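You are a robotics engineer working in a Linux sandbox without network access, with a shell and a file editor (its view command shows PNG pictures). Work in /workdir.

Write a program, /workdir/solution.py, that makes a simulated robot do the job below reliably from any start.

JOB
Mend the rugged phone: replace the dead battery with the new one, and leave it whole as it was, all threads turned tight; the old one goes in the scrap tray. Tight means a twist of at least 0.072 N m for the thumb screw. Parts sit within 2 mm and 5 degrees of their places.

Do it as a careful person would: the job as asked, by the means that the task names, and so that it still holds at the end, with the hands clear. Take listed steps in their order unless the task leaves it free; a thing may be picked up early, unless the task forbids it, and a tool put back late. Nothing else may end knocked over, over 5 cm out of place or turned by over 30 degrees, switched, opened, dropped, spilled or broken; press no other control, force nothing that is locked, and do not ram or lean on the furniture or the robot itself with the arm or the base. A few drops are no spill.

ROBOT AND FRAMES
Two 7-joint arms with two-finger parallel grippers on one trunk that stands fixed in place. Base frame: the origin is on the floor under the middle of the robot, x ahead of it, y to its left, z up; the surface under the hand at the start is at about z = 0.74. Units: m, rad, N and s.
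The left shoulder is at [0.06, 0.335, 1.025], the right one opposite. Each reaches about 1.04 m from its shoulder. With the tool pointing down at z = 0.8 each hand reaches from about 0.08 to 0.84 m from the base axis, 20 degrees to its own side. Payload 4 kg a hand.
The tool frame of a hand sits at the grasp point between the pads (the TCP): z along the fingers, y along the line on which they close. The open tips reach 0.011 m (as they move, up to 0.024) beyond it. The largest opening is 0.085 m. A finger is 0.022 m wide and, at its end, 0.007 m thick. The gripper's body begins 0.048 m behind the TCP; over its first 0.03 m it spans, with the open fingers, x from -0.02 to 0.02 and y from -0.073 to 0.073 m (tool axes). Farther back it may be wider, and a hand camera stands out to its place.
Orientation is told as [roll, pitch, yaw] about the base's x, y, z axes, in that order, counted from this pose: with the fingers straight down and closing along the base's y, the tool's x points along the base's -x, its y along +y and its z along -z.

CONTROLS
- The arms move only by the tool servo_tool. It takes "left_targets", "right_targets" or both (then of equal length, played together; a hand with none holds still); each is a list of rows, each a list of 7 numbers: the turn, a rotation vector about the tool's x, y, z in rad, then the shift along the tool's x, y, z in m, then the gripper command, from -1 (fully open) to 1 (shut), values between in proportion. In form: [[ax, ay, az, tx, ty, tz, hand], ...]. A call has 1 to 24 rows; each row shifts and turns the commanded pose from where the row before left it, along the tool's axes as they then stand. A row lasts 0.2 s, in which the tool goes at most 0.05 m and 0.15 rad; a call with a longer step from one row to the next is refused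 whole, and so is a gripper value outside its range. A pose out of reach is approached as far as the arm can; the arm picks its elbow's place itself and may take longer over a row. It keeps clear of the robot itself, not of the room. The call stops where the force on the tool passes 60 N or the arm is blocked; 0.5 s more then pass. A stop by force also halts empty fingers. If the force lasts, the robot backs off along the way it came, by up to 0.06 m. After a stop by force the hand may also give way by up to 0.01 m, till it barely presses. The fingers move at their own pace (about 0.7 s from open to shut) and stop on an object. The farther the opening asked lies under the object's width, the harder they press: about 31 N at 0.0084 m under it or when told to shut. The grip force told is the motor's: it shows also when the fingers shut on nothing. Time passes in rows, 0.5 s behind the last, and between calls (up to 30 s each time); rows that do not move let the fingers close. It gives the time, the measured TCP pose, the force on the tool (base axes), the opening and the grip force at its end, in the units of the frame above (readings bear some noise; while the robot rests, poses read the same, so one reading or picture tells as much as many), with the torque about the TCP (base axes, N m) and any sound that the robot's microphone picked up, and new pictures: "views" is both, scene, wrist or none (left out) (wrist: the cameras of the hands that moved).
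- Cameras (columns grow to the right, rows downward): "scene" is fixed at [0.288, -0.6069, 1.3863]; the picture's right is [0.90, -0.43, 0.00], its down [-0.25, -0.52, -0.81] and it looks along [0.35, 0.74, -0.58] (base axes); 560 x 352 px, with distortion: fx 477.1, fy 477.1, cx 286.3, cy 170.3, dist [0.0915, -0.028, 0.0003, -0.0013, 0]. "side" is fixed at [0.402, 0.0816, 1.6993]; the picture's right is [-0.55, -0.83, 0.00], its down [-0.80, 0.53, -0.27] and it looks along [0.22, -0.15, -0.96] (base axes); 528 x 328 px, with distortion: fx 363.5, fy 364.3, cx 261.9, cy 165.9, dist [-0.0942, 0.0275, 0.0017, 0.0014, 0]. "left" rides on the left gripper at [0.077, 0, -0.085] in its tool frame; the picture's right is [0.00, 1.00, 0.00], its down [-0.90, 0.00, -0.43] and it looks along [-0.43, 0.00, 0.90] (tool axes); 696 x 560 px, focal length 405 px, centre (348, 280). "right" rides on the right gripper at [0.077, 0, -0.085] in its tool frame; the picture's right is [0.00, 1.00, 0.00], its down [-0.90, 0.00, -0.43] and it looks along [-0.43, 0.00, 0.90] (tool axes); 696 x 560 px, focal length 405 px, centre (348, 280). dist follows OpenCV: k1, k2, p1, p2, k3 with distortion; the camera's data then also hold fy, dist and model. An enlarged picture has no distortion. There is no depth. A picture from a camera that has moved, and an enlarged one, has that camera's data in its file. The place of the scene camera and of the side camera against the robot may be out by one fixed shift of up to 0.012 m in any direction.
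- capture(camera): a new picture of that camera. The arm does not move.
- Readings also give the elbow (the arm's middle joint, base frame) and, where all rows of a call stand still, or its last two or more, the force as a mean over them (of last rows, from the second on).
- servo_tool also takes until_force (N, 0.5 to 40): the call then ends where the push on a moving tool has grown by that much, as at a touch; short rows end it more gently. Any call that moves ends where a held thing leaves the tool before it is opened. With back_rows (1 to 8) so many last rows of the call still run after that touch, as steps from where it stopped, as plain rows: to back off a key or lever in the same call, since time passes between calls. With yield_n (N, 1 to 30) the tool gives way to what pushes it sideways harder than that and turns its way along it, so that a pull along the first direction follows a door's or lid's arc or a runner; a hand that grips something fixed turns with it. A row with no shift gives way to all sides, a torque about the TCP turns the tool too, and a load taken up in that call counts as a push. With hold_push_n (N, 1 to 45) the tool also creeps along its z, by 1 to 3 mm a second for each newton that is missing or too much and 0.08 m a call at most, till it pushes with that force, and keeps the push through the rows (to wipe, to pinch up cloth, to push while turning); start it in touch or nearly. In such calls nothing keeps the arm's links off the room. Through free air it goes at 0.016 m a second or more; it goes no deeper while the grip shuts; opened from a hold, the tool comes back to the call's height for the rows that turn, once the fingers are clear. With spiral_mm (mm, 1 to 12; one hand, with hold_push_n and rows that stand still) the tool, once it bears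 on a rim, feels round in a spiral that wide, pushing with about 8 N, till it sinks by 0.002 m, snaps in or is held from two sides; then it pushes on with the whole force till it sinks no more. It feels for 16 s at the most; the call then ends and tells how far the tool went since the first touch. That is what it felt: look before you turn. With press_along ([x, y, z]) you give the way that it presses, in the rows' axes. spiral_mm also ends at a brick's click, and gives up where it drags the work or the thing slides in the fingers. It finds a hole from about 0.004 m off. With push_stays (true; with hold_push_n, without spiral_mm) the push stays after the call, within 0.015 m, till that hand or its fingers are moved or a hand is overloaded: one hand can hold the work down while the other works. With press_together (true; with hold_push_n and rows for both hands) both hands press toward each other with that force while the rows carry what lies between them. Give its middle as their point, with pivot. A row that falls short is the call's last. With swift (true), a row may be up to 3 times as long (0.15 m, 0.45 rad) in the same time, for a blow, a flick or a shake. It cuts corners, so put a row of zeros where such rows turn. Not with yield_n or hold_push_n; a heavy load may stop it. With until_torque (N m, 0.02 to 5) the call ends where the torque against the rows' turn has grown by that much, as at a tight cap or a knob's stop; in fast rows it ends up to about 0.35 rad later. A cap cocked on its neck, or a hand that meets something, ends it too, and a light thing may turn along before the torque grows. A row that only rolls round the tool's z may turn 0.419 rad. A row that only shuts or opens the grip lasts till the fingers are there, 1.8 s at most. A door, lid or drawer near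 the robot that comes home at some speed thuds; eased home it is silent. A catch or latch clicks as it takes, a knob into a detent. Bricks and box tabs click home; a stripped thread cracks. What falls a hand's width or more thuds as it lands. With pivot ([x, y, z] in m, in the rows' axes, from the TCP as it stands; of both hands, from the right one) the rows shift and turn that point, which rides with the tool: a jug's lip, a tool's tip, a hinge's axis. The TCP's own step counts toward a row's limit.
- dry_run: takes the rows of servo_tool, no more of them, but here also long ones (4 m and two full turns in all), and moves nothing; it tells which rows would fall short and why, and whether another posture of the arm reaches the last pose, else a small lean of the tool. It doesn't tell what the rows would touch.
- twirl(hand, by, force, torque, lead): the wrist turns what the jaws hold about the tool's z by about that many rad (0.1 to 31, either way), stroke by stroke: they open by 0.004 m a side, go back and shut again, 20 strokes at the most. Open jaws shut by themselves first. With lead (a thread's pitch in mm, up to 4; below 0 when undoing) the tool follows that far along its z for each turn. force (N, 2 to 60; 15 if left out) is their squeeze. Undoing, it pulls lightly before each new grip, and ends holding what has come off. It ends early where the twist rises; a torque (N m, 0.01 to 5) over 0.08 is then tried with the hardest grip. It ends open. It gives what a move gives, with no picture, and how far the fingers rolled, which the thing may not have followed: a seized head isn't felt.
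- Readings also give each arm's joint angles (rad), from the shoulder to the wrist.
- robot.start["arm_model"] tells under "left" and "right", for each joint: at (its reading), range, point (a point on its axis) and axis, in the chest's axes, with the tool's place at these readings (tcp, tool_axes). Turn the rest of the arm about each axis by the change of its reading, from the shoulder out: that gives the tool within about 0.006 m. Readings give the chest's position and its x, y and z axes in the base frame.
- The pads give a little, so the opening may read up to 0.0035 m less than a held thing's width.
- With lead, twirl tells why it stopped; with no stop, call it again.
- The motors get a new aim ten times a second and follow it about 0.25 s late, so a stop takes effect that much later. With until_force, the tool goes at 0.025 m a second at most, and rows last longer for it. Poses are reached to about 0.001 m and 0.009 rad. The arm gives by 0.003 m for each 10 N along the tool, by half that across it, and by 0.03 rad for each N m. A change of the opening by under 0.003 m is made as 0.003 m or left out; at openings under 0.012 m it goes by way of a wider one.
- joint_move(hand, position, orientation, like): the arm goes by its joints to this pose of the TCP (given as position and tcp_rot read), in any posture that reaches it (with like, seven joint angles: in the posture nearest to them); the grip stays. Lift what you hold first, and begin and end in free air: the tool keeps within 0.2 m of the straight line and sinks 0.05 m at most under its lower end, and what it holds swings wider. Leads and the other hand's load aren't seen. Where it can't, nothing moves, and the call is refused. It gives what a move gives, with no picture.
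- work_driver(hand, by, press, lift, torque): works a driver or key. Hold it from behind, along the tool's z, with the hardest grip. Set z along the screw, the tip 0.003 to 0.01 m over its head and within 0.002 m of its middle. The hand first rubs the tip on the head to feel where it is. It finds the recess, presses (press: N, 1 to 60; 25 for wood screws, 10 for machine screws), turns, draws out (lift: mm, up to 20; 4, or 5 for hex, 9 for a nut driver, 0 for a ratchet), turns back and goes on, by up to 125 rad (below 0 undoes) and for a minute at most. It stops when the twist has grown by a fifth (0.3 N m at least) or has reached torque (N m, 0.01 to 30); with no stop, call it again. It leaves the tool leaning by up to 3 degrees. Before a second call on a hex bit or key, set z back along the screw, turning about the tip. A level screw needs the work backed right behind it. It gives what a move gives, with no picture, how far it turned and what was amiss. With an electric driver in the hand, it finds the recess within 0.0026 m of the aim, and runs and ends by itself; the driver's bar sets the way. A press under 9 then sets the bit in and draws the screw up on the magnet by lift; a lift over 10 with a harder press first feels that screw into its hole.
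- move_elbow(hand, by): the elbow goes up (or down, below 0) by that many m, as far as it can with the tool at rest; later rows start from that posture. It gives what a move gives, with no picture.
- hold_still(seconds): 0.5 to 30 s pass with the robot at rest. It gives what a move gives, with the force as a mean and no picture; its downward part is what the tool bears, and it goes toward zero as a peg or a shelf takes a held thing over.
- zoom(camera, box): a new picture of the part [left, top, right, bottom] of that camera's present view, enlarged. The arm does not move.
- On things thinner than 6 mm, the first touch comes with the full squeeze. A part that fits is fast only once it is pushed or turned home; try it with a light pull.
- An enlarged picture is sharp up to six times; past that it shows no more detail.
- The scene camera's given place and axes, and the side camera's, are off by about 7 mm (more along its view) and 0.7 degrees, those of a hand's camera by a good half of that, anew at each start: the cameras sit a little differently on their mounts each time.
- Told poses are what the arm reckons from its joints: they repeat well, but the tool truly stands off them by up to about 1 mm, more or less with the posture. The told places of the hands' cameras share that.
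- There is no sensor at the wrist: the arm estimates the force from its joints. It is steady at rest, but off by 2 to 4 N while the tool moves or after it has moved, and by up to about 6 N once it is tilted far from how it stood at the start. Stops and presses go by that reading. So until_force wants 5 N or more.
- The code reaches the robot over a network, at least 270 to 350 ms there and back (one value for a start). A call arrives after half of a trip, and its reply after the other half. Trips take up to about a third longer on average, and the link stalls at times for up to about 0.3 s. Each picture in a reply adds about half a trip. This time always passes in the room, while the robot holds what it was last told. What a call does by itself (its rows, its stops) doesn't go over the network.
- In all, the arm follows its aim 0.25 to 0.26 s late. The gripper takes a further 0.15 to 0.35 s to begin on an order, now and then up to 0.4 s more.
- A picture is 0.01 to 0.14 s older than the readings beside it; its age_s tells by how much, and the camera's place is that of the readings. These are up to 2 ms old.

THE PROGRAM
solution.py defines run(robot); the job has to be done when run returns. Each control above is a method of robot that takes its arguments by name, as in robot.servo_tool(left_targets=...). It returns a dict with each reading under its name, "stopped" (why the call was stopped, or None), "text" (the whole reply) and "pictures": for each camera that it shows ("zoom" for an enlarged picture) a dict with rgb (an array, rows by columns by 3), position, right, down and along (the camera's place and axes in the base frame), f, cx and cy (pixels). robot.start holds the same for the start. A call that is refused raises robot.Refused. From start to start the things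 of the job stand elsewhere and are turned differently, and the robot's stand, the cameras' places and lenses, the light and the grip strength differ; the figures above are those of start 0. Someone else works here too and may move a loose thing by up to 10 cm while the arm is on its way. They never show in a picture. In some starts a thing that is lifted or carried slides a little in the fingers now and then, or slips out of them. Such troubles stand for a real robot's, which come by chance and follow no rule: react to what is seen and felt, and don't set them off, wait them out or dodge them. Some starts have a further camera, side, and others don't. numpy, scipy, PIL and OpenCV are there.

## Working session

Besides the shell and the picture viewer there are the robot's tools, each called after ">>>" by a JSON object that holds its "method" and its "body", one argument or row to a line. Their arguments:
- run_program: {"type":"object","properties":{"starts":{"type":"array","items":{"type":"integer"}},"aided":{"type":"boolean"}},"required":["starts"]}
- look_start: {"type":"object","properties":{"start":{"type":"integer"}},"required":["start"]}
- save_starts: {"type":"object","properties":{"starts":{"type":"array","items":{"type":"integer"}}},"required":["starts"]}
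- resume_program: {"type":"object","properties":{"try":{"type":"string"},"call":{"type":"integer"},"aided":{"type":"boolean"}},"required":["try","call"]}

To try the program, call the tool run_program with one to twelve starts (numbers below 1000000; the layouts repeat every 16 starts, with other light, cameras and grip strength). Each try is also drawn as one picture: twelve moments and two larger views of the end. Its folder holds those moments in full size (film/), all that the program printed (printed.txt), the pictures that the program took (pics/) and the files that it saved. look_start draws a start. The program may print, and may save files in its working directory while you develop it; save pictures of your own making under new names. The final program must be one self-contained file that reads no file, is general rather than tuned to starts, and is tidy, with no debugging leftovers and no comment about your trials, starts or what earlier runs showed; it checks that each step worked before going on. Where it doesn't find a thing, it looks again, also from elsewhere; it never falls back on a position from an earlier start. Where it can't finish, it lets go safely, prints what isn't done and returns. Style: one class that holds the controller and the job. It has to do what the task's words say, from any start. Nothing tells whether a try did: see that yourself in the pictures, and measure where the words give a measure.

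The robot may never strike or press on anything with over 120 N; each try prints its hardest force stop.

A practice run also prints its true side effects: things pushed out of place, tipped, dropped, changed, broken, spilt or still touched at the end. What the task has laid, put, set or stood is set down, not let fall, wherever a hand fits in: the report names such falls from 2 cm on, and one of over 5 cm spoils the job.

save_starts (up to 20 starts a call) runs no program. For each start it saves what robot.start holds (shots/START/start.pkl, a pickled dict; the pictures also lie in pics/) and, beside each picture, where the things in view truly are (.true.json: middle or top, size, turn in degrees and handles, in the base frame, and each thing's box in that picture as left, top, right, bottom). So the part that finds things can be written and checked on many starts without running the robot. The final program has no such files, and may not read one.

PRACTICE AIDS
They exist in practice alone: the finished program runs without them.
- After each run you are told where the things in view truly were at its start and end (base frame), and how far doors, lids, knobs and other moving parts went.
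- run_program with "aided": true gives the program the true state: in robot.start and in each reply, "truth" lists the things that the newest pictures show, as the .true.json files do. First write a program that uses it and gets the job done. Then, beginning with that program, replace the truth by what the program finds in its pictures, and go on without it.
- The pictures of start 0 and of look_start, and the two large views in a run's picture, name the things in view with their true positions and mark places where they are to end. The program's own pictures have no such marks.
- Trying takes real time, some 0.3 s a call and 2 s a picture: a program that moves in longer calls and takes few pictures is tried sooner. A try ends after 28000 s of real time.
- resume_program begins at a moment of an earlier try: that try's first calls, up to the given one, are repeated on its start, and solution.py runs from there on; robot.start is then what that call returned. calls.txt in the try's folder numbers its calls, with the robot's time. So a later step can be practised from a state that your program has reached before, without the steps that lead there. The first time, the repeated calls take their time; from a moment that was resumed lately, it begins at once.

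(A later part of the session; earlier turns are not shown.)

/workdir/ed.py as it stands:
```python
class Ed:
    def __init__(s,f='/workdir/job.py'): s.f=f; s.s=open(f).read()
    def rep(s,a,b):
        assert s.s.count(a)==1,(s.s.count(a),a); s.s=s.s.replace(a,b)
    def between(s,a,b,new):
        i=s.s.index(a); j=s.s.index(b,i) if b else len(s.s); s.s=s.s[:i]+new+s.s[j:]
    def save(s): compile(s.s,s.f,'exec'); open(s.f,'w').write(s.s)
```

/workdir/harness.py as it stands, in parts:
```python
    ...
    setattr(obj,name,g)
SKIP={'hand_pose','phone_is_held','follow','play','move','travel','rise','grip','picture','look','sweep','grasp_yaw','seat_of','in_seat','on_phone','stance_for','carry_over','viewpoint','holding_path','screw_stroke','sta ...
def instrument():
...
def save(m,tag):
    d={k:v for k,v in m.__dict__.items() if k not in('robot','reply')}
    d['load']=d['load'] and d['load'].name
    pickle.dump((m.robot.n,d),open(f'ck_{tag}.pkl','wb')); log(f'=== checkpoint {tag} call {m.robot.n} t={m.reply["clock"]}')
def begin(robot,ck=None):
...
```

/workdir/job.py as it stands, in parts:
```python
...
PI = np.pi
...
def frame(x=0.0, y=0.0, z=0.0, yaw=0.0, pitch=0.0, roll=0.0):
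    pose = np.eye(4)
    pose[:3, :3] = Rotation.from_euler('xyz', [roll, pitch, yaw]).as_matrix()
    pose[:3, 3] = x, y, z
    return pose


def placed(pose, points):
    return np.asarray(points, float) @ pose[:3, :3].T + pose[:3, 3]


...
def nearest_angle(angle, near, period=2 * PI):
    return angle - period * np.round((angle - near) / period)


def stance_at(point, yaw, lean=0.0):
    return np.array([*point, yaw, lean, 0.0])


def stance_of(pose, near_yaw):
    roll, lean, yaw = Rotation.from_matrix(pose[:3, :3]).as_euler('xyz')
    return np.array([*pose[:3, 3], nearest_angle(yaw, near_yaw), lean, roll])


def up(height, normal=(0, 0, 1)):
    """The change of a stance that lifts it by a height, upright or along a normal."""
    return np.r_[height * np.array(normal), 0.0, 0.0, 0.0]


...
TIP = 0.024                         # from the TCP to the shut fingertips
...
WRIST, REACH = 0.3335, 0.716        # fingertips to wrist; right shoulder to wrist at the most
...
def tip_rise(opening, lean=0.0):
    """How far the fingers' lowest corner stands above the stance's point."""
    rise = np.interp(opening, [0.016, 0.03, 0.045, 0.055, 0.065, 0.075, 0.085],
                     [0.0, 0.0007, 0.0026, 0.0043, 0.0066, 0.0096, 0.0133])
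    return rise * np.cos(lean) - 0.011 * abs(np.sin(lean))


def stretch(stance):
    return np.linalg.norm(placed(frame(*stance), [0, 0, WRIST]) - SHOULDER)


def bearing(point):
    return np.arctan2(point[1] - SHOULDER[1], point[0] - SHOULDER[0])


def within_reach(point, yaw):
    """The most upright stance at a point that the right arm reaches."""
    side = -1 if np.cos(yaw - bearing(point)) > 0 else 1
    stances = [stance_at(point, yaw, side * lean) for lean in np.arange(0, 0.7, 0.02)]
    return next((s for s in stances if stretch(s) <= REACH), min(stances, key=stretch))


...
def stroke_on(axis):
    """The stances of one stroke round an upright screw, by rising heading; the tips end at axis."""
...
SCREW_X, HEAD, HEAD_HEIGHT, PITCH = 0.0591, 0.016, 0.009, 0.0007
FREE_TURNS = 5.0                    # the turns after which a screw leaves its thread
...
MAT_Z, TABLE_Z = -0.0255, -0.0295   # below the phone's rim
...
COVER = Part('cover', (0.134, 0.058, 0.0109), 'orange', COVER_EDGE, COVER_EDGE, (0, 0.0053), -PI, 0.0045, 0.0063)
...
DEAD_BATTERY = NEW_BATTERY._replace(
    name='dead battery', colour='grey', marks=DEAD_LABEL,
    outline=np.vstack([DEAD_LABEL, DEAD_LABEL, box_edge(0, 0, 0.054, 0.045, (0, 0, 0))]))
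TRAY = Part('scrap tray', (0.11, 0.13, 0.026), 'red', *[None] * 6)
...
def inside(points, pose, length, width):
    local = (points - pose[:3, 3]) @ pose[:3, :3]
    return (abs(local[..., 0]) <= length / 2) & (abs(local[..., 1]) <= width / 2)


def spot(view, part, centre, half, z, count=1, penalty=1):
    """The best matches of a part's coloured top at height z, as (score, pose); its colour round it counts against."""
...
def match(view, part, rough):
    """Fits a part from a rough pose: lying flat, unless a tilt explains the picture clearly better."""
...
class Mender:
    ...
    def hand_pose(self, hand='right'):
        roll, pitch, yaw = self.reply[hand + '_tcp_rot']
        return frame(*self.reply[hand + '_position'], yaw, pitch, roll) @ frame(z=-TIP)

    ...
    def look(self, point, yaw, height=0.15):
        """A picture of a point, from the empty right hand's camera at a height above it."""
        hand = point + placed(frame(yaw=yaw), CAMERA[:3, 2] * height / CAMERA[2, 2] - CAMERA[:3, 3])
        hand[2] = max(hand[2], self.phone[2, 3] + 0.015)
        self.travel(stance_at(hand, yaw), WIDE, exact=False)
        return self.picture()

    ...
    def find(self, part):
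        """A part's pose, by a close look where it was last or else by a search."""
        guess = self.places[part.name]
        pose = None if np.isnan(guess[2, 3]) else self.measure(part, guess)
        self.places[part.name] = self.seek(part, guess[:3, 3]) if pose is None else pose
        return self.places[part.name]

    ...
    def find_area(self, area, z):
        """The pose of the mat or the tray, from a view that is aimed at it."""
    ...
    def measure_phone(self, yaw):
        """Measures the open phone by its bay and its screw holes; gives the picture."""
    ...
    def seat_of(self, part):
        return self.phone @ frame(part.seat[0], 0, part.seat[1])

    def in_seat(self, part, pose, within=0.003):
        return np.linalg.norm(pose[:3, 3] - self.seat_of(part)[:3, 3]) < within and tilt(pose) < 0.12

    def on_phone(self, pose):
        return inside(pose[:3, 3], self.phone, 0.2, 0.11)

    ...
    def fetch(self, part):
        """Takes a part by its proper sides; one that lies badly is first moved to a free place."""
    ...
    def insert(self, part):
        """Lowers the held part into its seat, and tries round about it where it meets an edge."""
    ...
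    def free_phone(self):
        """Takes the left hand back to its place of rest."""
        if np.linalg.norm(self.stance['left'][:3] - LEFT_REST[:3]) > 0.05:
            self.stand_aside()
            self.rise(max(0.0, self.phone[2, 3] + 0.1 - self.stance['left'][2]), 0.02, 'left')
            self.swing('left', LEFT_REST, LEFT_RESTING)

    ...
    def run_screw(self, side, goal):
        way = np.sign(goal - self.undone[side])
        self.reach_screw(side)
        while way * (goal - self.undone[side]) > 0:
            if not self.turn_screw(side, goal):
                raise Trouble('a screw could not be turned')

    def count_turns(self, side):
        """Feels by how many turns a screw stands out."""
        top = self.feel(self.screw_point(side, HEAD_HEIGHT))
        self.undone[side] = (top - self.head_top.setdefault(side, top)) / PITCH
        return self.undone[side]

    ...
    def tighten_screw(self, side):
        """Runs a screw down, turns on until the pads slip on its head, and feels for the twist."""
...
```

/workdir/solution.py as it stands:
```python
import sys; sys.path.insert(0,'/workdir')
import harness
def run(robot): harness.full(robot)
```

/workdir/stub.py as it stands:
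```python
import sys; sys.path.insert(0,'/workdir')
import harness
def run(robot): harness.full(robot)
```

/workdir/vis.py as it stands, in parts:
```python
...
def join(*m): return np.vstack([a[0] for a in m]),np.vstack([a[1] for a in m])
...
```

```bash
cd /workdir && cp job.py solution.py; for r in runs/067_*; do echo -n "$r: "; grep -o "heard[^']*" $r/log.txt | cut -c1-40 | tr '\n' '|'; echo -n " torque stops: "; grep "until_torque" $r/log.txt | grep -o "Tz=[-0-9.]*" | tr '\n' ' '; echo; done; awk '/#### STEP 9 /,/#### STEP 10 /' runs/067_start177/log.txt | cut -c1-190 | grep -v "match(\|spot(" | sed -n 20,100p
```

```text
runs/067_start177: heard: pop|heard: pop|heard: snap|heard: pop|heard: snap|heard: snap| torque stops: Tz=-0.03 Tz=-0.02 Tz=-0.04 
runs/067_start178: heard: pop|heard: pop|heard: snap|heard: snap| torque stops: Tz=-0.14 Tz=-0.12 
runs/067_start179: heard: pop|heard: pop|heard: snap|heard: snap| torque stops: Tz=0.02 Tz=0.15 Tz=-0.3 
runs/067_start181: heard: pop|heard: pop|heard: snap|heard: snap| torque stops: Tz=0.23 Tz=0.09 
runs/067_start182: heard: pop|heard: pop|heard: snap|heard: snap| torque stops: Tz=0.19 Tz=0.3 
runs/067_start183: heard: pop|heard: pop|heard: snap|heard: pop|heard: snap|heard: snap| torque stops: Tz=0.17 Tz=-0.04 
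runs/067_start184: heard: pop|heard: pop|heard: snap|heard: snap| torque stops: Tz=-0.1 Tz=-0.12 
runs/067_start185: heard: pop|heard: pop|heard: snap|heard: snap| torque stops: Tz=-0.19 Tz=-0.31 
runs/067_start187: heard: pop|heard: pop|heard: snap|heard: snap| torque stops: Tz=0.18 Tz=0.06 
runs/067_start189: heard: pop|heard: pop|heard: snap|heard: snap| torque stops: Tz=-0.01 Tz=-0.05 
runs/067_start190: heard: pop|heard: pop|heard: snap|heard: snap| torque stops: Tz=0.1 Tz=-0.18 
runs/067_start191: heard: pop|heard: pop|heard: snap|heard: snap| torque stops: Tz=-0.22 Tz=-0.3 
    measure(connector, (0.6960,-0.2510,0.7513)y-0.4t0.3) = (0.6963,-0.2511,0.7513)y-0.3t0.3
    find(connector) = (0.6963,-0.2511,0.7513)y-0.3t0.3
  >take(connector, (0.6963,-0.2511,0.7513)y-0.3t0.3, -3.1416)
  >headroom([ 0.6906 -0.251   0.7923 -3.1478  0.      0.    ])
    headroom([ 0.6906 -0.251   0.7923 -3.1478  0.      0.    ]) = -0.0117
  >headroom([ 0.6963 -0.2511  0.7746 -3.1467  0.      0.    ])
    headroom([ 0.6963 -0.2511  0.7746 -3.1467  0.      0.    ]) = -0.0294
      [216] r6  t=519.8 p=[0.6951, -0.252, 0.7988] e=[-1.1 -0.9  0.2] r=[-0.006, 0.023, 3.129] F=[-0.1, 0.5, 1.9] Tz=0.03 w=0.0245 g=0.0   
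      [217] r5 {'until_force': 8} t=521.5 p=[0.6953, -0.2516, 0.7825] e=[-1.  -0.5  0.6] r=[-0.004, 0.023, 3.129] F=[0.4, -0.1, 1.9] Tz=0.03 w=0.0245 g=0.0   
      [218] r14 {'until_force': 6} t=524.8 p=[0.6961, -0.2512, 0.7672] e=[-0.2 -0.1  9.3] r=[-0.004, 0.023, 3.129] F=[-0.8, 0.5, 3.2] Tz=0.02 w=0.0245 g=0.0  row 12 (right hand): FORCE; the 
    touch([ 0.6963 -0.2511  0.7429], [ 0. -0.  1.]) = 0.0003
      [219] r4  t=526.4 p=[0.6959, -0.2511, 0.7708] e=[-0.5 -0.  -0.5] r=[-0.006, 0.023, 3.129] F=[-0.4, 0.4, 0.8] Tz=-0.1 w=0.0245 g=0.0   
      [220] r1  t=527.8 p=[0.6959, -0.2511, 0.7717] e=[-0.5 -0.   0.4] r=[-0.006, 0.023, 3.129] F=[-0.4, 0.2, 0.9] Tz=-0.07 w=0.0149 g=21.3   
  >lift(connector, (0.6964,-0.2511,0.7516)y-0.3t0.0, (0.0000,0.0000,0.0000)y-1)
  >load_offset()
      [221] capture
    load_offset() = 0.0008
      [222] r6  t=530.2 p=[0.6966, -0.2516, 0.779] e=[ 0.2 -0.5 -0.3] r=[-0.006, 0.023, 3.129] F=[-0.1, 1.4, 0.6] Tz=-0.08 w=0.0149 g=21.0   
    take(connector, (0.6963,-0.2511,0.7513)y-0.3t0.3, -3.1416) = True
  >insert(connector)
  >headroom([ 0.6471 -0.0202  0.7646 -3.1527 -0.     -0.    ])
    headroom([ 0.6471 -0.0202  0.7646 -3.1527 -0.     -0.    ]) = -0.0165
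  >headroom([ 0.6964 -0.2511  0.7553 -3.1467  0.      0.    ])
    headroom([ 0.6964 -0.2511  0.7553 -3.1467  0.      0.    ]) = -0.0258
  >headroom([ 0.6471 -0.0202  0.7811 -3.1527 -0.     -0.    ])
    headroom([ 0.6471 -0.0202  0.7811 -3.1527 -0.     -0.    ]) = 0.0000
      [223] r11  t=533.2 p=[0.6486, -0.0201, 0.8052] e=[1.5 0.1 0.1] r=[-0.004, 0.023, 3.117] F=[0.0, 1.0, 1.2] Tz=-0.1 w=0.0149 g=20.5   
      [224] r4  t=534.8 p=[0.6476, -0.0202, 0.7939] e=[ 0.5 -0.  -0.7] r=[-0.004, 0.023, 3.117] F=[0.6, 1.7, 1.5] Tz=0.08 w=0.0149 g=20.8   
  >load_offset()
      [225] capture
    load_offset() = 0.0003
      [226] r9 {'until_force': 6} t=537.0 p=[0.6474, -0.0201, 0.7906] e=[ 0.3  0.1 11. ] r=[-0.004, 0.023, 3.117] F=[-0.9, 1.3, 1.9] Tz=0.0 w=0.0149 g=20.8  row 4 (right hand): FORCE; the co
      [227] r7 {'until_force': 6} t=538.5 p=[0.6474, -0.0202, 0.7907] e=[ 0.3  0.  11.1] r=[-0.004, 0.023, 3.117] F=[-0.9, 1.2, 1.8] Tz=0.01 w=0.0149 g=21.3  row 3 (right hand): FORCE; the c
    touch([ 0.6471 -0.0202  0.7646]) = 0.0021
  >push()
      [228] r15 {'until_force': 32} t=542.0 p=[0.6475, -0.0204, 0.7872] e=[ 0.4 -0.2 23.6] r=[-0.003, 0.021, 3.119] F=[-3.9, 0.6, 4.7] Tz=0.01 w=0.0149 g=20.8  row 13 (right hand): FORCE; th
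      [229] r2  t=543.1 p=[0.6475, -0.0204, 0.7872] e=[ 0.4 -0.2 -0. ] r=[-0.003, 0.021, 3.119] F=[-3.7, 0.8, 4.6] Tz=-0.01 w=0.0149 g=21.6   
  >release()
      [230] r1  t=545.0 p=[0.6475, -0.0205, 0.7872] e=[ 0.4 -0.3 -0. ] r=[-0.004, 0.023, 3.119] F=[-0.3, 0.9, 1.8] Tz=0.01 w=0.0233 g=0.0   
      [231] r5  t=546.8 p=[0.648, -0.0197, 0.7989] e=[ 0.9  0.5 -0.3] r=[-0.004, 0.023, 3.119] F=[-1.0, 1.0, -0.2] Tz=-0.13 w=0.0233 g=0.1   
  >free_phone()
  >find(connector)
  >measure(connector, (0.6471,-0.0203,0.7671)y-1.3t1.2)
  >headroom([ 0.6471 -0.0202  0.7752 -3.1527 -0.     -0.    ])
    headroom([ 0.6471 -0.0202  0.7752 -3.1527 -0.     -0.    ]) = -0.0288
  >headroom([ 0.6417 -0.0202  0.8081 -3.1642  0.      0.    ])
    headroom([ 0.6417 -0.0202  0.8081 -3.1642  0.      0.    ]) = 0.0041
      [232] r6  t=548.8 p=[0.642, -0.0199, 0.8317] e=[ 0.3  0.3 -0.4] r=[-0.004, 0.024, 3.108] F=[0.4, 0.5, 1.5] Tz=-0.04 w=0.0847 g=0.1   
      [233] capture
    recognise(view, connector, (0.6471,-0.0203,0.7671)y-1.3t1.2, 0.0500) = (0.6479,-0.0203,0.7702)y-1.6t0.0 cpu0.1
    measure(connector, (0.6471,-0.0203,0.7671)y-1.3t1.2) = (0.6479,-0.0203,0.7702)y-1.6t0.0
    find(connector) = (0.6479,-0.0203,0.7702)y-1.6t0.0
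!!! Trouble: the connector does not sit in its place.
  >let_go()
  >release()
      [234] r1  t=550.4 p=[0.642, -0.02, 0.8316] e=[ 0.  -0.1 -0.1] r=[-0.004, 0.024, 3.108] F=[0.3, 0.4, 1.5] Tz=-0.05 w=0.0847 g=0.0   
      [235] r5  t=552.2 p=[0.6421, -0.02, 0.8439] e=[ 0.2 -0.1  0.2] r=[-0.004, 0.024, 3.108] F=[-0.5, 0.5, 0.0] Tz=-0.09 w=0.0847 g=0.1   
  >install(connector)
  >hold_phone()
  >free_phone()
  >headroom([ 0.6426 -0.0198  0.8197 -3.1752  0.024  -0.004 ])
    headroom([ 0.6426 -0.0198  0.8197 -3.1752  0.024  -0.004 ]) = 0.0157
  >headroom([ 0.5982 -0.1899  0.819  -3.1752  0.      0.    ])
    headroom([ 0.5982 -0.1899  0.819  -3.1752  0.      0.    ]) = 0.0150
      [236] r7  t=554.4 p=[0.5978, -0.1899, 0.8434] e=[-0.4 -0.   0.4] r=[0.002, -0.003, 3.11] F=[1.1, -0.1, 0.7] Tz=0.06 w=0.0847 g=0.0   
  >swing(left, [0.575  0.0073 0.8585 2.2389 1.0472 0.    ], [0.3500, 0.8500, 0,)
      [237] l0 {'hand': 'left', 'position': [0.5620775398522392, 0.02359461200447133, 0.8705263666676274], 'orientation': [0.0, 1.0471975511965976, 2.2388995727194607], 'like': [0.35, 0.85, 
      [238] l3  t=563.0 p=[0.5626, 0.0226, 0.7987] e=[ 0.5 -1.   0.2] r=[0.009, 1.047, 2.241] F=[-0.5, -0.8, -0.1] Tz=0.17 w=0.0 g=20.9 elb=[0.394, 0.2479, 1.267] j7=-0.007  
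      [239] l10 {'until_force': 6} t=565.4 p=[0.5631, 0.0232, 0.7909] e=[ 1.  -0.4  9.4] r=[0.007, 1.051, 2.239] F=[-1.6, -1.8, 1.5] Tz=0.43 w=0.0 g=21.1 elb=[0.3991, 0.2433, 1.259] j7=-0.00
    touch([0.575  0.0073 0.7785]) = 0.0005
      [240] l5 {'hold_push_n': 30, 'push_stays': True} t=567.2 p=[0.563, 0.0232, 0.7903] e=[ 0.9 -0.4 -0.7] r=[-0.005, 1.08, 2.225] F=[-10.1, 4.6, 31.5] Tz=0.24 w=0.0 g=18.2 elb=[0.405, 0.24
  >fetch(connector)
  >find(connector)
  >measure(connector, (0.6479,-0.0203,0.7702)y-1.6t0.0)
  >headroom([ 0.5982 -0.1899  0.819  -3.1752  0.      0.    ])
    headroom([ 0.5982 -0.1899  0.819  -3.1752  0.      0.    ]) = 0.0150
  >headroom([ 0.6425 -0.0202  0.8112 -3.1688  0.      0.    ])
    headroom([ 0.6425 -0.0202  0.8112 -3.1688  0.      0.    ]) = 0.0072
      [241] r7  t=570.1 p=[0.6424, -0.0201, 0.8357] e=[-0.1  0.1  0.4] r=[0.004, -0.002, 3.117] F=[-0.6, 2.6, -0.9] Tz=-0.05 w=0.0847 g=0.0   
      [242] capture
    measure(connector, (0.6479,-0.0203,0.7702)y-1.6t0.0) = (0.6480,-0.0204,0.7702)y-1.4t0.0
```

```bash
cd /workdir && sed -i "s/'place_of','screw_point'}/'place_of','screw_point','headroom'}/" harness.py; grep -n "heard\|#### STEP" runs/067_start183/log.txt | cut -c1-60 | tr '\n' ' '; echo; n=$(grep -n "heard" runs/067_start183/log.txt | sed -n 3p | cut -d: -f1); sed -n "$((n-12)),$((n+45))p" runs/067_start183/log.txt | grep -v "headroom\|match(\|spot(" | sed -e 's/the commanded pose[^[]*//' | cut -c1-260
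```

```text
1:#### STEP 0 get the arms ready 0.0 9:#### STEP 1 find the phone 10.4 140:#### STEP 2 undo the far screw 69.4 205:#### STEP 3 undo the near screw 175.7 270:#### STEP 4 take off the cover 274.9 340:#### STEP 5 take off the bracket 311.1 383:      [117] r6  t=346.1 p=[0.6071, -0.0202, 0.796] e=[ 0 410:#### STEP 6 take off the connector 359.2 442:      [133] r1  t=380.1 p=[0.648, -0.0204, 0.7891] e=[ 0 447:      [135] r6  t=382.6 p=[0.648, -0.0205, 0.789] e=[ 0. 448:      [136] r6  t=384.7 p=[0.6483, -0.0204, 0.8051] e=[  475:#### STEP 7 scrap the dead battery 397.6 567:#### STEP 8 put in the new battery 455.7 726:#### STEP 9 put in the connector 538.2 780:      [231] r15 {'until_force': 32} t=570.8 p=[0.6468, - 797:#### STEP 10 put in the bracket 577.4 855:      [256] r15 {'until_force': 32} t=613.8 p=[0.6065, - 872:#### STEP 11 put in the cover 620.4 939:#### STEP 12 tighten the far screw 654.4 1022:#### STEP 13 tighten the near screw 778.0 
      [129] r4  t=372.5 p=[0.6484, -0.02, 0.7994] e=[ 0.8  0.1 -0.2] r=[0.003, 0.007, -3.138] F=[-1.8, 0.4, -0.2] Tz=0.11 w=0.024 g=0.1   
      [130] r14 {'until_force': 6} t=375.6 p=[0.6476, -0.0201, 0.7878] e=[ 0.  -0.  12.2] r=[0.004, 0.005, -3.136] F=[-2.5, 0.6, 1.3] Tz=0.13 w=0.024 g=0.0  row 11 (right hand): FORCE; 
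      [131] r7 {'until_force': 6} t=377.1 p=[0.6474, -0.0204, 0.7879] e=[-0.2 -0.3 12.3] r=[0.004, 0.005, -3.138] F=[-2.1, 0.2, -0.8] Tz=0.18 w=0.024 g=0.1  row 4 (right hand): FORCE; 
    touch([ 0.6476 -0.0201  0.7606], [0. 0. 1.]) = 0.0033
      [132] r2  t=378.4 p=[0.6482, -0.0206, 0.7888] e=[ 0.6 -0.5 -0.2] r=[0.004, 0.007, -3.137] F=[-2.8, 0.1, -1.5] Tz=0.08 w=0.024 g=0.1   
      [133] r1  t=380.1 p=[0.648, -0.0204, 0.7891] e=[ 0.4 -0.3  0.1] r=[0.004, 0.007, -3.137] F=[-1.5, 0.4, 0.4] Tz=0.14 w=0.0147 g=27.3   ['heard: pop']
  >lift(connector, (0.6476,-0.0201,0.7690)y0.7t0.0, (0.0000,0.0000,0.0000)y-18)
  >load_offset()
      [134] capture
    load_offset() = 0.0013
      [135] r6  t=382.6 p=[0.648, -0.0205, 0.789] e=[ 0.4 -0.4 -8. ] r=[0.002, 0.007, -3.14] F=[3.5, 4.1, -11.1] Tz=0.12 w=0.0147 g=27.4   ['heard: snap']
      [136] r6  t=384.7 p=[0.6483, -0.0204, 0.8051] e=[ 0.7 -0.3  0.1] r=[0.004, 0.009, -3.138] F=[-3.1, 0.8, -0.4] Tz=0.03 w=0.0147 g=26.9   ['heard: pop']
    take(connector, (0.6476,-0.0201,0.7690)y0.7t0.0, -3.1416, 0) = True
  >put_down()
      [137] r11  t=387.8 p=[0.6129, -0.2552, 0.8061] e=[-0.6  0.   0.5] r=[0.001, 0.009, 3.138] F=[-3.4, 1.2, -0.4] Tz=-0.02 w=0.0147 g=26.8   
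      [138] r2  t=389.1 p=[0.6129, -0.2558, 0.7866] e=[-0.6 -0.6  0.5] r=[0.001, 0.009, 3.138] F=[-1.1, -0.5, -0.7] Tz=0.08 w=0.0147 g=27.4   
      [139] r13 {'until_force': 6} t=392.2 p=[0.6127, -0.2558, 0.7721] e=[-0.8 -0.6  9. ] r=[0.001, 0.009, 3.138] F=[-1.3, -0.3, -0.3] Tz=0.19 w=0.0147 g=26.8  row 11 (right hand): FORCE; 
    touch([ 0.6135 -0.2553  0.7481]) = 0.0000
  >release()
      [140] r1  t=393.6 p=[0.6132, -0.255, 0.7716] e=[-0.3  0.3 -0.5] r=[0.001, 0.009, 3.138] F=[-3.1, 0.4, -1.6] Tz=0.1 w=0.0227 g=0.1   
      [141] r5  t=395.5 p=[0.6135, -0.2551, 0.7837] e=[-0.   0.2 -0.4] r=[0.001, 0.009, 3.138] F=[-0.6, -0.6, -1.5] Tz=0.03 w=0.0227 g=0.1   
  >find(connector)
  >measure(connector, (0.6110,-0.2558,0.7520)y-0.2t0.5)
      [142] r6  t=397.6 p=[0.6052, -0.256, 0.8166] e=[-0.4 -0.2 -0.4] r=[0.001, 0.007, 3.138] F=[-1.7, -0.7, -0.6] Tz=0.16 w=0.0853 g=0.1   
      [143] capture
    measure(connector, (0.6110,-0.2558,0.7520)y-0.2t0.5) = (0.6121,-0.2559,0.7520)y-0.1t0.5
    find(connector) = (0.6121,-0.2559,0.7520)y-0.1t0.5
=== checkpoint 6 call 143 t=397.6
#### STEP 7 scrap the dead battery 397.6
  >scrap_battery()
  >free_phone()
      [144] l6  t=400.2 p=[0.5618, 0.0233, 0.8563] e=[ -0.5   0.5 -25.2] r=[0.005, 1.051, 2.257] F=[2.4, 0.3, -3.1] Tz=-0.11 w=0.0 g=27.9 elb=[0.3529, 0.265, 1.32] j7=-0.073  
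  >swing(left, [0.38 0.28 1.03 2.1  0.   0.  ], [0.2000, 0.1000, 0, 1.8000 ..7])
      [145] l0 {'hand': 'left', 'position': [0.38, 0.28, 1.054], 'orientation': [0.0, 0.0, 2.1], 'like': [0.2, 0.1, 0, 1.8, 0, 1.3, 0.8]} t=407.6 p=[0.3797, 0.2799, 1.0543] e=[-182.6  257.1  172.8] r=[-0.003, 0.0, 2.1] F=[0.8, 1.2, 0.4] Tz=0.19 w=0.0 g=27.7 el
  >find_area(scrap tray, 0.7570)
      [146] r13  t=411.9 p=[0.5531, -0.0268, 0.9704] e=[-0.1  0.9 -1.6] r=[-0.007, -0.005, 0.11] F=[-1.7, -1.5, -0.6] Tz=0.13 w=0.0853 g=0.0   
      [147] capture
```

```bash
cd /workdir && python3 - <<'E'
from ed import Ed
e=Ed()
e.rep("if not self.in_seat(part, pose, 0.002):","if not self.in_seat(part, pose, 0.0035 if self.snapped else 0.002):")
e.save()
E
grep "=== checkpoint 1 " runs/067_start187/log.txt runs/067_start179/log.txt
cat > solution.py <<'E'
import sys; sys.path.insert(0,'/workdir')
import harness
from harness import *
def run(robot):
    m=begin(robot,'/workdir/runs/067_start187/ck_1.pkl')
    def show_(tag):
        m.look(m.phone[:3,3],-PI,0.2)
        print(tag,[(t['centre'],t['yaw']) for t in m.robot.tr if 'screw' in t['name']])
    show_('start')
    for side in (1,-1):
        m.count_turns(side)
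        m.run_screw(side,0.8)
    show_('undone')
    for side in (1,-1):
        m.tighten_screw(side)
    show_('tight')
    for side in (1,-1):
        m.tighten_screw(side)
    show_('tight again')
E
```

```text
runs/067_start187/log.txt:=== checkpoint 1 call 31 t=66.6
runs/067_start179/log.txt:=== checkpoint 1 call 31 t=62.0
```

>>> {"method": "resume_program", "body": {
  "try": "067_start187",
  "call": 31,
  "aided": true
}}

```text
start 187: the program ran to its end; ended at 365 s after 120 calls; force stops 0; side effects: none; picture: runs/068_start187/film.png
truly, at the start (base frame, m): new battery middle [0.767, -0.273, 0.747], turned -122.0 degrees; back cover middle [0.719, -0.07, 0.769], turned -90.0 degrees; thumb screw middle [0.66, -0.07, 0.775], turned -90.0 degrees; thumb screw middle [0.778, -0.07, 0.775], turned -90.0 degrees; fix scrap top [0.718, 0.12, 0.744], turned -90.0 degrees; scrap tray middle [0.718, 0.12, 0.755], turned -90.0 degrees; rugged phone middle [0.728, -0.07, 0.762], turned -90.0 degrees
truly, at the end (base frame, m): new battery middle [0.767, -0.273, 0.747], turned -122.0 degrees; back cover middle [0.719, -0.07, 0.769], turned -91.0 degrees; thumb screw middle [0.66, -0.069, 0.775], turned -116.0 degrees; thumb screw middle [0.778, -0.07, 0.775], turned -115.0 degrees; fix scrap top [0.718, 0.12, 0.744], turned -90.0 degrees; rugged phone middle [0.728, -0.07, 0.762], turned -91.0 degrees; scrap tray middle [0.718, 0.12, 0.755], turned -90.0 degrees; leaflet middle [0.977, 0.031, 0.873], turned -92.0 degrees
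start [([0.66, -0.07, 0.775], -90.0), ([0.778, -0.07, 0.775], -90.0)]
undone [([0.659, -0.07, 0.776], -152.0), ([0.777, -0.07, 0.776], -149.0)]
tight [([0.66, -0.069, 0.775], -115.0), ([0.778, -0.07, 0.775], -112.0)]
tight again [([0.66, -0.069, 0.775], -116.0), ([0.778, -0.07, 0.775], -115.0)]
```

```bash
cd /workdir && cp job.py solution.py && cat > scan.py <<'E'
import re,glob,sys,numpy as np
for f in sorted(sum([glob.glob(f'runs/{r}_start*/log.txt') for r in sys.argv[1:]],[])):
    out=[];step=None
    for l in open(f):
        m=re.match(r'#### STEP (\d+)',l)
        if m: step=m.group(1)
        m=re.match(r'\s+measure\((.*?), \(([-\d.]+),([-\d.]+),([-\d.]+)\)y([-\d.]+)t([\d.]+)\) = \(([-\d.]+),([-\d.]+),([-\d.]+)\)y([-\d.]+)',l)
        if m:
            a=np.array(m.groups()[1:4],float);b=np.array(m.groups()[6:9],float)
            if np.linalg.norm(a-b)>0.008: out.append(f'S{step} {m.group(1)} {1000*np.linalg.norm(a-b):.0f}mm')
        m=re.match(r'\s+>seek\((.*?), (.*)\)',l)
        if m and not (m.group(1)=='new battery' and not any('seek new' in o for o in out) and 'nan' in l): out.append(f'S{step} seek {m.group(1)}'+(' (lost)' if 'nan' in l else ''))
        elif m: out.append('seek new')
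        m=re.match(r'\s+take\((.*?),.*= False',l)
        if m: out.append(f'S{step} takeFalse {m.group(1)}')
        if l.startswith('!!!'): out.append('!'+l[13:45].strip())
    out=[o for o in out if o!='seek new']
    if out: print(f[5:-8],' | '.join(out))
E
python3 scan.py 048 051 062 067 | cut -c1-330
```

```text
048_start128 !the bracket has slid in the fing
048_start131 !the new battery slipped out of t | S8 seek new battery (lost) | S8 new battery 85mm | !the cover slipped out of the fin | S11 seek cover (lost) | !a screw has not gone down.
048_start136 !it found no way there; nothing m | S6 seek connector | S6 takeFalse connector | S6 connector 58mm | S6 takeFalse connector | S6 seek connector | S6 takeFalse connector | S6 seek connector | !the connector was not found. | !the open phone was not seen in i | !the open phone was not seen in i | !the open phone was no
048_start137 S9 connector 63mm
048_start139 !the new battery slipped out of t | S8 seek new battery (lost) | !the cover slipped out of the fin | S11 seek cover (lost)
048_start143 !the dead battery slipped out of | S7 seek dead battery (lost) | !the dead battery slipped out of | S8 takeFalse new battery | S8 new battery 61mm | !the new battery slipped out of t | S8 seek new battery (lost) | !the new battery slipped out of t | S8 seek new battery (lost) | S8 new battery 92mm | !the new battery
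048_start18 S8 takeFalse new battery | S8 takeFalse new battery | !the new battery slipped out of t | S8 seek new battery (lost) | S8 new battery 13mm | S8 takeFalse new battery | S8 takeFalse new battery | S8 takeFalse new battery | S8 takeFalse new battery | S8 takeFalse new battery | S8 takeFalse new battery | !the new batter
048_start26 S8 takeFalse new battery | S8 new battery 49mm | !a screw has not gone down. | !a screw has not gone down.
051_start144 !the cover slipped out of the fin | S11 seek cover (lost) | S11 cover 64mm
051_start146 S8 takeFalse new battery | S8 takeFalse new battery
051_start147 !the left hand did not find the r | !the left hand did not find the r | !the left hand did not find the r | !the left hand did not find the r | !the left hand did not find the r | !the left hand did not find the r | !the left hand did not find the r | !the left hand did not find the r
051_start149 !the cover slipped out of the fin | S4 seek cover (lost) | !the left hand did not find the r | !the left hand did not find the r | !the left hand did not find the r | !the left hand did not find the r | !the left hand did not find the r | !the left hand did not find the r | !the left hand did not find the r | !the l
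051_start159 S8 takeFalse new battery | S8 takeFalse new battery | !the new battery slipped out of t | S8 seek new battery (lost) | S8 new battery 79mm | !the new battery slipped out of t | S8 seek new battery (lost) | !the cover slipped out of the fin | S11 seek cover (lost)
062_start161 !the new battery slipped out of t | S8 seek new battery (lost)
062_start162 !the cover slipped out of the fin | S4 seek cover (lost) | !the cover slipped out of the fin | S11 seek cover (lost) | S11 cover 44mm | !a screw does not stand in the co | !a screw does not stand in the co | !a screw does not stand in the co | !a screw does not stand in the co | !a screw does not stand in the co | !
062_start164 !the dead battery slipped out of | !the bracket has slid in the fing
062_start168 !a screw still held the cover.
062_start170 !the new battery slipped out of t | S8 seek new battery (lost) | !the new battery slipped out of t | S8 seek new battery (lost) | S8 new battery 16mm | !the new battery slipped out of t | S8 seek new battery (lost)
062_start173 !a screw still held the cover.
062_start174 !a screw still held the cover. | !the connector has slid in the fi
067_start177 S8 takeFalse new battery | S8 new battery 31mm | !the connector does not sit in it
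067_start178 S8 takeFalse new battery | S8 takeFalse new battery
067_start181 !the new battery slipped out of t | S8 seek new battery (lost) | S8 new battery 79mm
067_start182 !the dead battery slipped out of | S7 seek dead battery (lost) | S9 takeFalse connector | S9 connector 54mm
067_start185 S10 takeFalse bracket | S10 seek bracket
067_start187 !the new battery slipped out of t | S8 seek new battery (lost)
067_start189 !the new battery slipped out of t | S8 seek new battery (lost) | !the new battery slipped out of t | S8 seek new battery (lost)
067_start191 !the dead battery slipped out of | S8 takeFalse new battery | S8 takeFalse new battery | !the connector has slid in the fi
```

```bash
cd /workdir && python3 - <<'E'
from ed import Ed
e=Ed()
e.between("    def scrapped(self, tray):","    def load_offset",'''    def find_tray(self):
        return self.find_area(TRAY, self.phone[2, 3] + MAT_Z + TRAY.size[2] / 2)

    def scrapped(self):
        """Looks whether the dead battery lies in the tray."""
        tray, top = self.find_tray(), self.phone[2, 3] + MAT_Z + DEAD_BATTERY.size[2]
        view = self.look(tray[:3, 3], bearing(tray[:3, 3]) - 0.4, 0.2)
        score, pose = spot(view, DEAD_BATTERY, tray[:3, 3], 0.02, top)[0]
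        return inside((pose if score > 0.5 else self.find(DEAD_BATTERY))[:3, 3], tray, *TRAY.size[:2])

''')
e.between("        part, floor = DEAD_BATTERY, self.phone[2, 3] + MAT_Z\n","        point = [*tray[:2, 3]",'''        self.free_phone()
        if self.in_seat(DEAD_BATTERY, self.places[DEAD_BATTERY.name]):
            self.find_tray()
            self.measure_phone(DEAD_BATTERY.turn)
        elif self.scrapped():
            return
        self.fetch(DEAD_BATTERY)
        tray = self.places[TRAY.name]
''')
e.rep("if not self.scrapped(tray):","if not self.scrapped():")
e.rep('''        stances = [stance_at(axis - [aside * np.cos(yaw), aside * np.sin(yaw), tip_rise(HEAD, lean)], yaw, lean)''',
'''        stances = [stance_at(axis - [aside * np.cos(yaw), aside * np.sin(yaw), tip_rise(HEAD, lean)], yaw, lean)''')
e.save()
E
awk 'length>120{print FNR": "$0}' job.py
python3 - <<'E'
import sys; sys.path.insert(0,'/workdir')
from job import *
for x in (0.569,0.619,0.669,0.719,0.769):
    print(x,[ (y,[ (round(float(s[-1][3]-s[0][3]),1),float(s[0][4])) if s else None for s in [stroke_on(np.array([x+0.059,y,0.777]))]][0]) for y in (-0.17,-0.12,-0.07,-0.02,0.03,0.08)])
E
```

```text
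117:     count = max((np.linalg.norm(change[:3]) + TIP * np.linalg.norm(change[4:])) / step, np.linalg.norm(change[3:]) / turn)
188: SURVEY = ((-0.05, -0.05, 0, 0.22), (0, -0.09, 0, 0.19), (0, 0.09, 0, 0.19), (0, 0, 0, 0.15),    # aim, heading and height
476:                 self.stance[hand] = way[np.linalg.norm((way - self.stance[hand]) * np.repeat([1, 0.2], 3), axis=1).argmin()]
698:             lean = max((within_reach([*place[:2, 3], rim + 0.02], yaw)[4] for place in (pose, self.seat_of(part))), key=abs)
701:                         if stretch(stance_of(pose @ grasp @ frame(pitch=lean), yaw) + up(0.03)) <= REACH), key=abs, default=None)
822:             stance[3] = nearest_angle(stance[3], self.stance['right'][3], PI if self.on_phone(self.hand_pose()) else 2 * PI)
864:         on_rim = stance_at(placed(self.phone, [-0.047, 0.031, 0]) - 0.011 * frame(yaw=yaw, pitch=lean)[:3, 0], yaw, lean)
884:         return placed(self.seat_of(COVER), [side * SCREW_X, 0, height + PITCH * np.clip(self.undone[side], 0, FREE_TURNS)])
0.569 [(-0.17, (5.6, 0.0)), (-0.12, (5.6, 0.0)), (-0.07, (5.6, 0.0)), (-0.02, (5.6, 0.0)), (0.03, (5.6, 0.0)), (0.08, (5.6, 0.0))]
0.619 [(-0.17, (5.6, 0.0)), (-0.12, (5.6, 0.0)), (-0.07, (5.6, 0.0)), (-0.02, (5.6, 0.0)), (0.03, (2.6, 0.2)), (0.08, (2.1, 0.25))]
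0.669 [(-0.17, (5.6, 0.0)), (-0.12, (5.6, 0.0)), (-0.07, (2.6, 0.2)), (-0.02, (2.2, 0.25)), (0.03, (2.1, 0.4)), (0.08, (1.8, 0.45))]
0.719 [(-0.17, (2.1, 0.2)), (-0.12, (2.1, 0.3)), (-0.07, (2.1, 0.45)), (-0.02, (1.8, 0.45)), (0.03, (1.5, 0.45)), (0.08, (0.9, 0.45))]
0.769 [(-0.17, (1.8, 0.45)), (-0.12, (1.6, 0.45)), (-0.07, (1.3, 0.45)), (-0.02, (0.9, 0.45)), (0.03, (0.3, 0.45)), (0.08, None)]
```

```bash
cd /workdir && python3 - <<'E'
from ed import Ed
e=Ed()
e.rep('''    count = max((np.linalg.norm(change[:3]) + TIP * np.linalg.norm(change[4:])) / step, np.linalg.norm(change[3:]) / turn)
''','''    length = np.linalg.norm(change[:3]) + TIP * np.linalg.norm(change[4:])
    count = max(length / step, np.linalg.norm(change[3:]) / turn)
''')
e.between("SURVEY = (","          (0, 0, -0.5 * PI, 0.15)",'''
# The views of the cover that calibrate the hand's camera: aim (x, y), heading and height.
SURVEY = ((-0.05, -0.05, 0, 0.22), (0, -0.09, 0, 0.19), (0, 0.09, 0, 0.19), (0, 0, 0, 0.15),
''')
e.rep("SEARCH = 0.00065","# The offsets at which a part is tried in its seat.\nSEARCH = 0.00065")
e.rep('''                self.stance[hand] = way[np.linalg.norm((way - self.stance[hand]) * np.repeat([1, 0.2], 3), axis=1).argmin()]
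''','''                distance = np.linalg.norm((way - self.stance[hand]) * np.repeat([1, 0.2], 3), axis=1)
                self.stance[hand] = way[distance.argmin()]
''')
e.rep('''            lean = max((within_reach([*place[:2, 3], rim + 0.02], yaw)[4] for place in (pose, self.seat_of(part))), key=abs)
        else:
            lean = min((lean for lean in np.arange(-0.6, 0.61, 0.02)
                        if stretch(stance_of(pose @ grasp @ frame(pitch=lean), yaw) + up(0.03)) <= REACH), key=abs, default=None)
            if lean is None:
                return False
''','''            leans = [within_reach([*place[:2, 3], rim + 0.02], yaw)[4] for place in (pose, self.seat_of(part))]
            lean = max(leans, key=abs)
        else:
            leans = [lean for lean in np.arange(-0.6, 0.61, 0.02)
                     if stretch(stance_of(pose @ grasp @ frame(pitch=lean), yaw) + up(0.03)) <= REACH]
            if not leans:
                return False
            lean = min(leans, key=abs)
''')
e.rep('''            stance[3] = nearest_angle(stance[3], self.stance['right'][3], PI if self.on_phone(self.hand_pose()) else 2 * PI)
''','''            period = PI if self.on_phone(self.hand_pose()) else 2 * PI
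            stance[3] = nearest_angle(stance[3], self.stance['right'][3], period)
''')
e.rep('''        on_rim = stance_at(placed(self.phone, [-0.047, 0.031, 0]) - 0.011 * frame(yaw=yaw, pitch=lean)[:3, 0], yaw, lean)
''','''        corner = placed(self.phone, [-0.047, 0.031, 0])
        on_rim = stance_at(corner - 0.011 * frame(yaw=yaw, pitch=lean)[:3, 0], yaw, lean)
''')
e.rep('''        return placed(self.seat_of(COVER), [side * SCREW_X, 0, height + PITCH * np.clip(self.undone[side], 0, FREE_TURNS)])
''','''        risen = PITCH * np.clip(self.undone[side], 0, FREE_TURNS)
        return placed(self.seat_of(COVER), [side * SCREW_X, 0, risen + height])
''')
e.save()
E
awk 'length>120{print FNR": "$0}' job.py; cp stub.py solution.py
```

```text
(no output)
```

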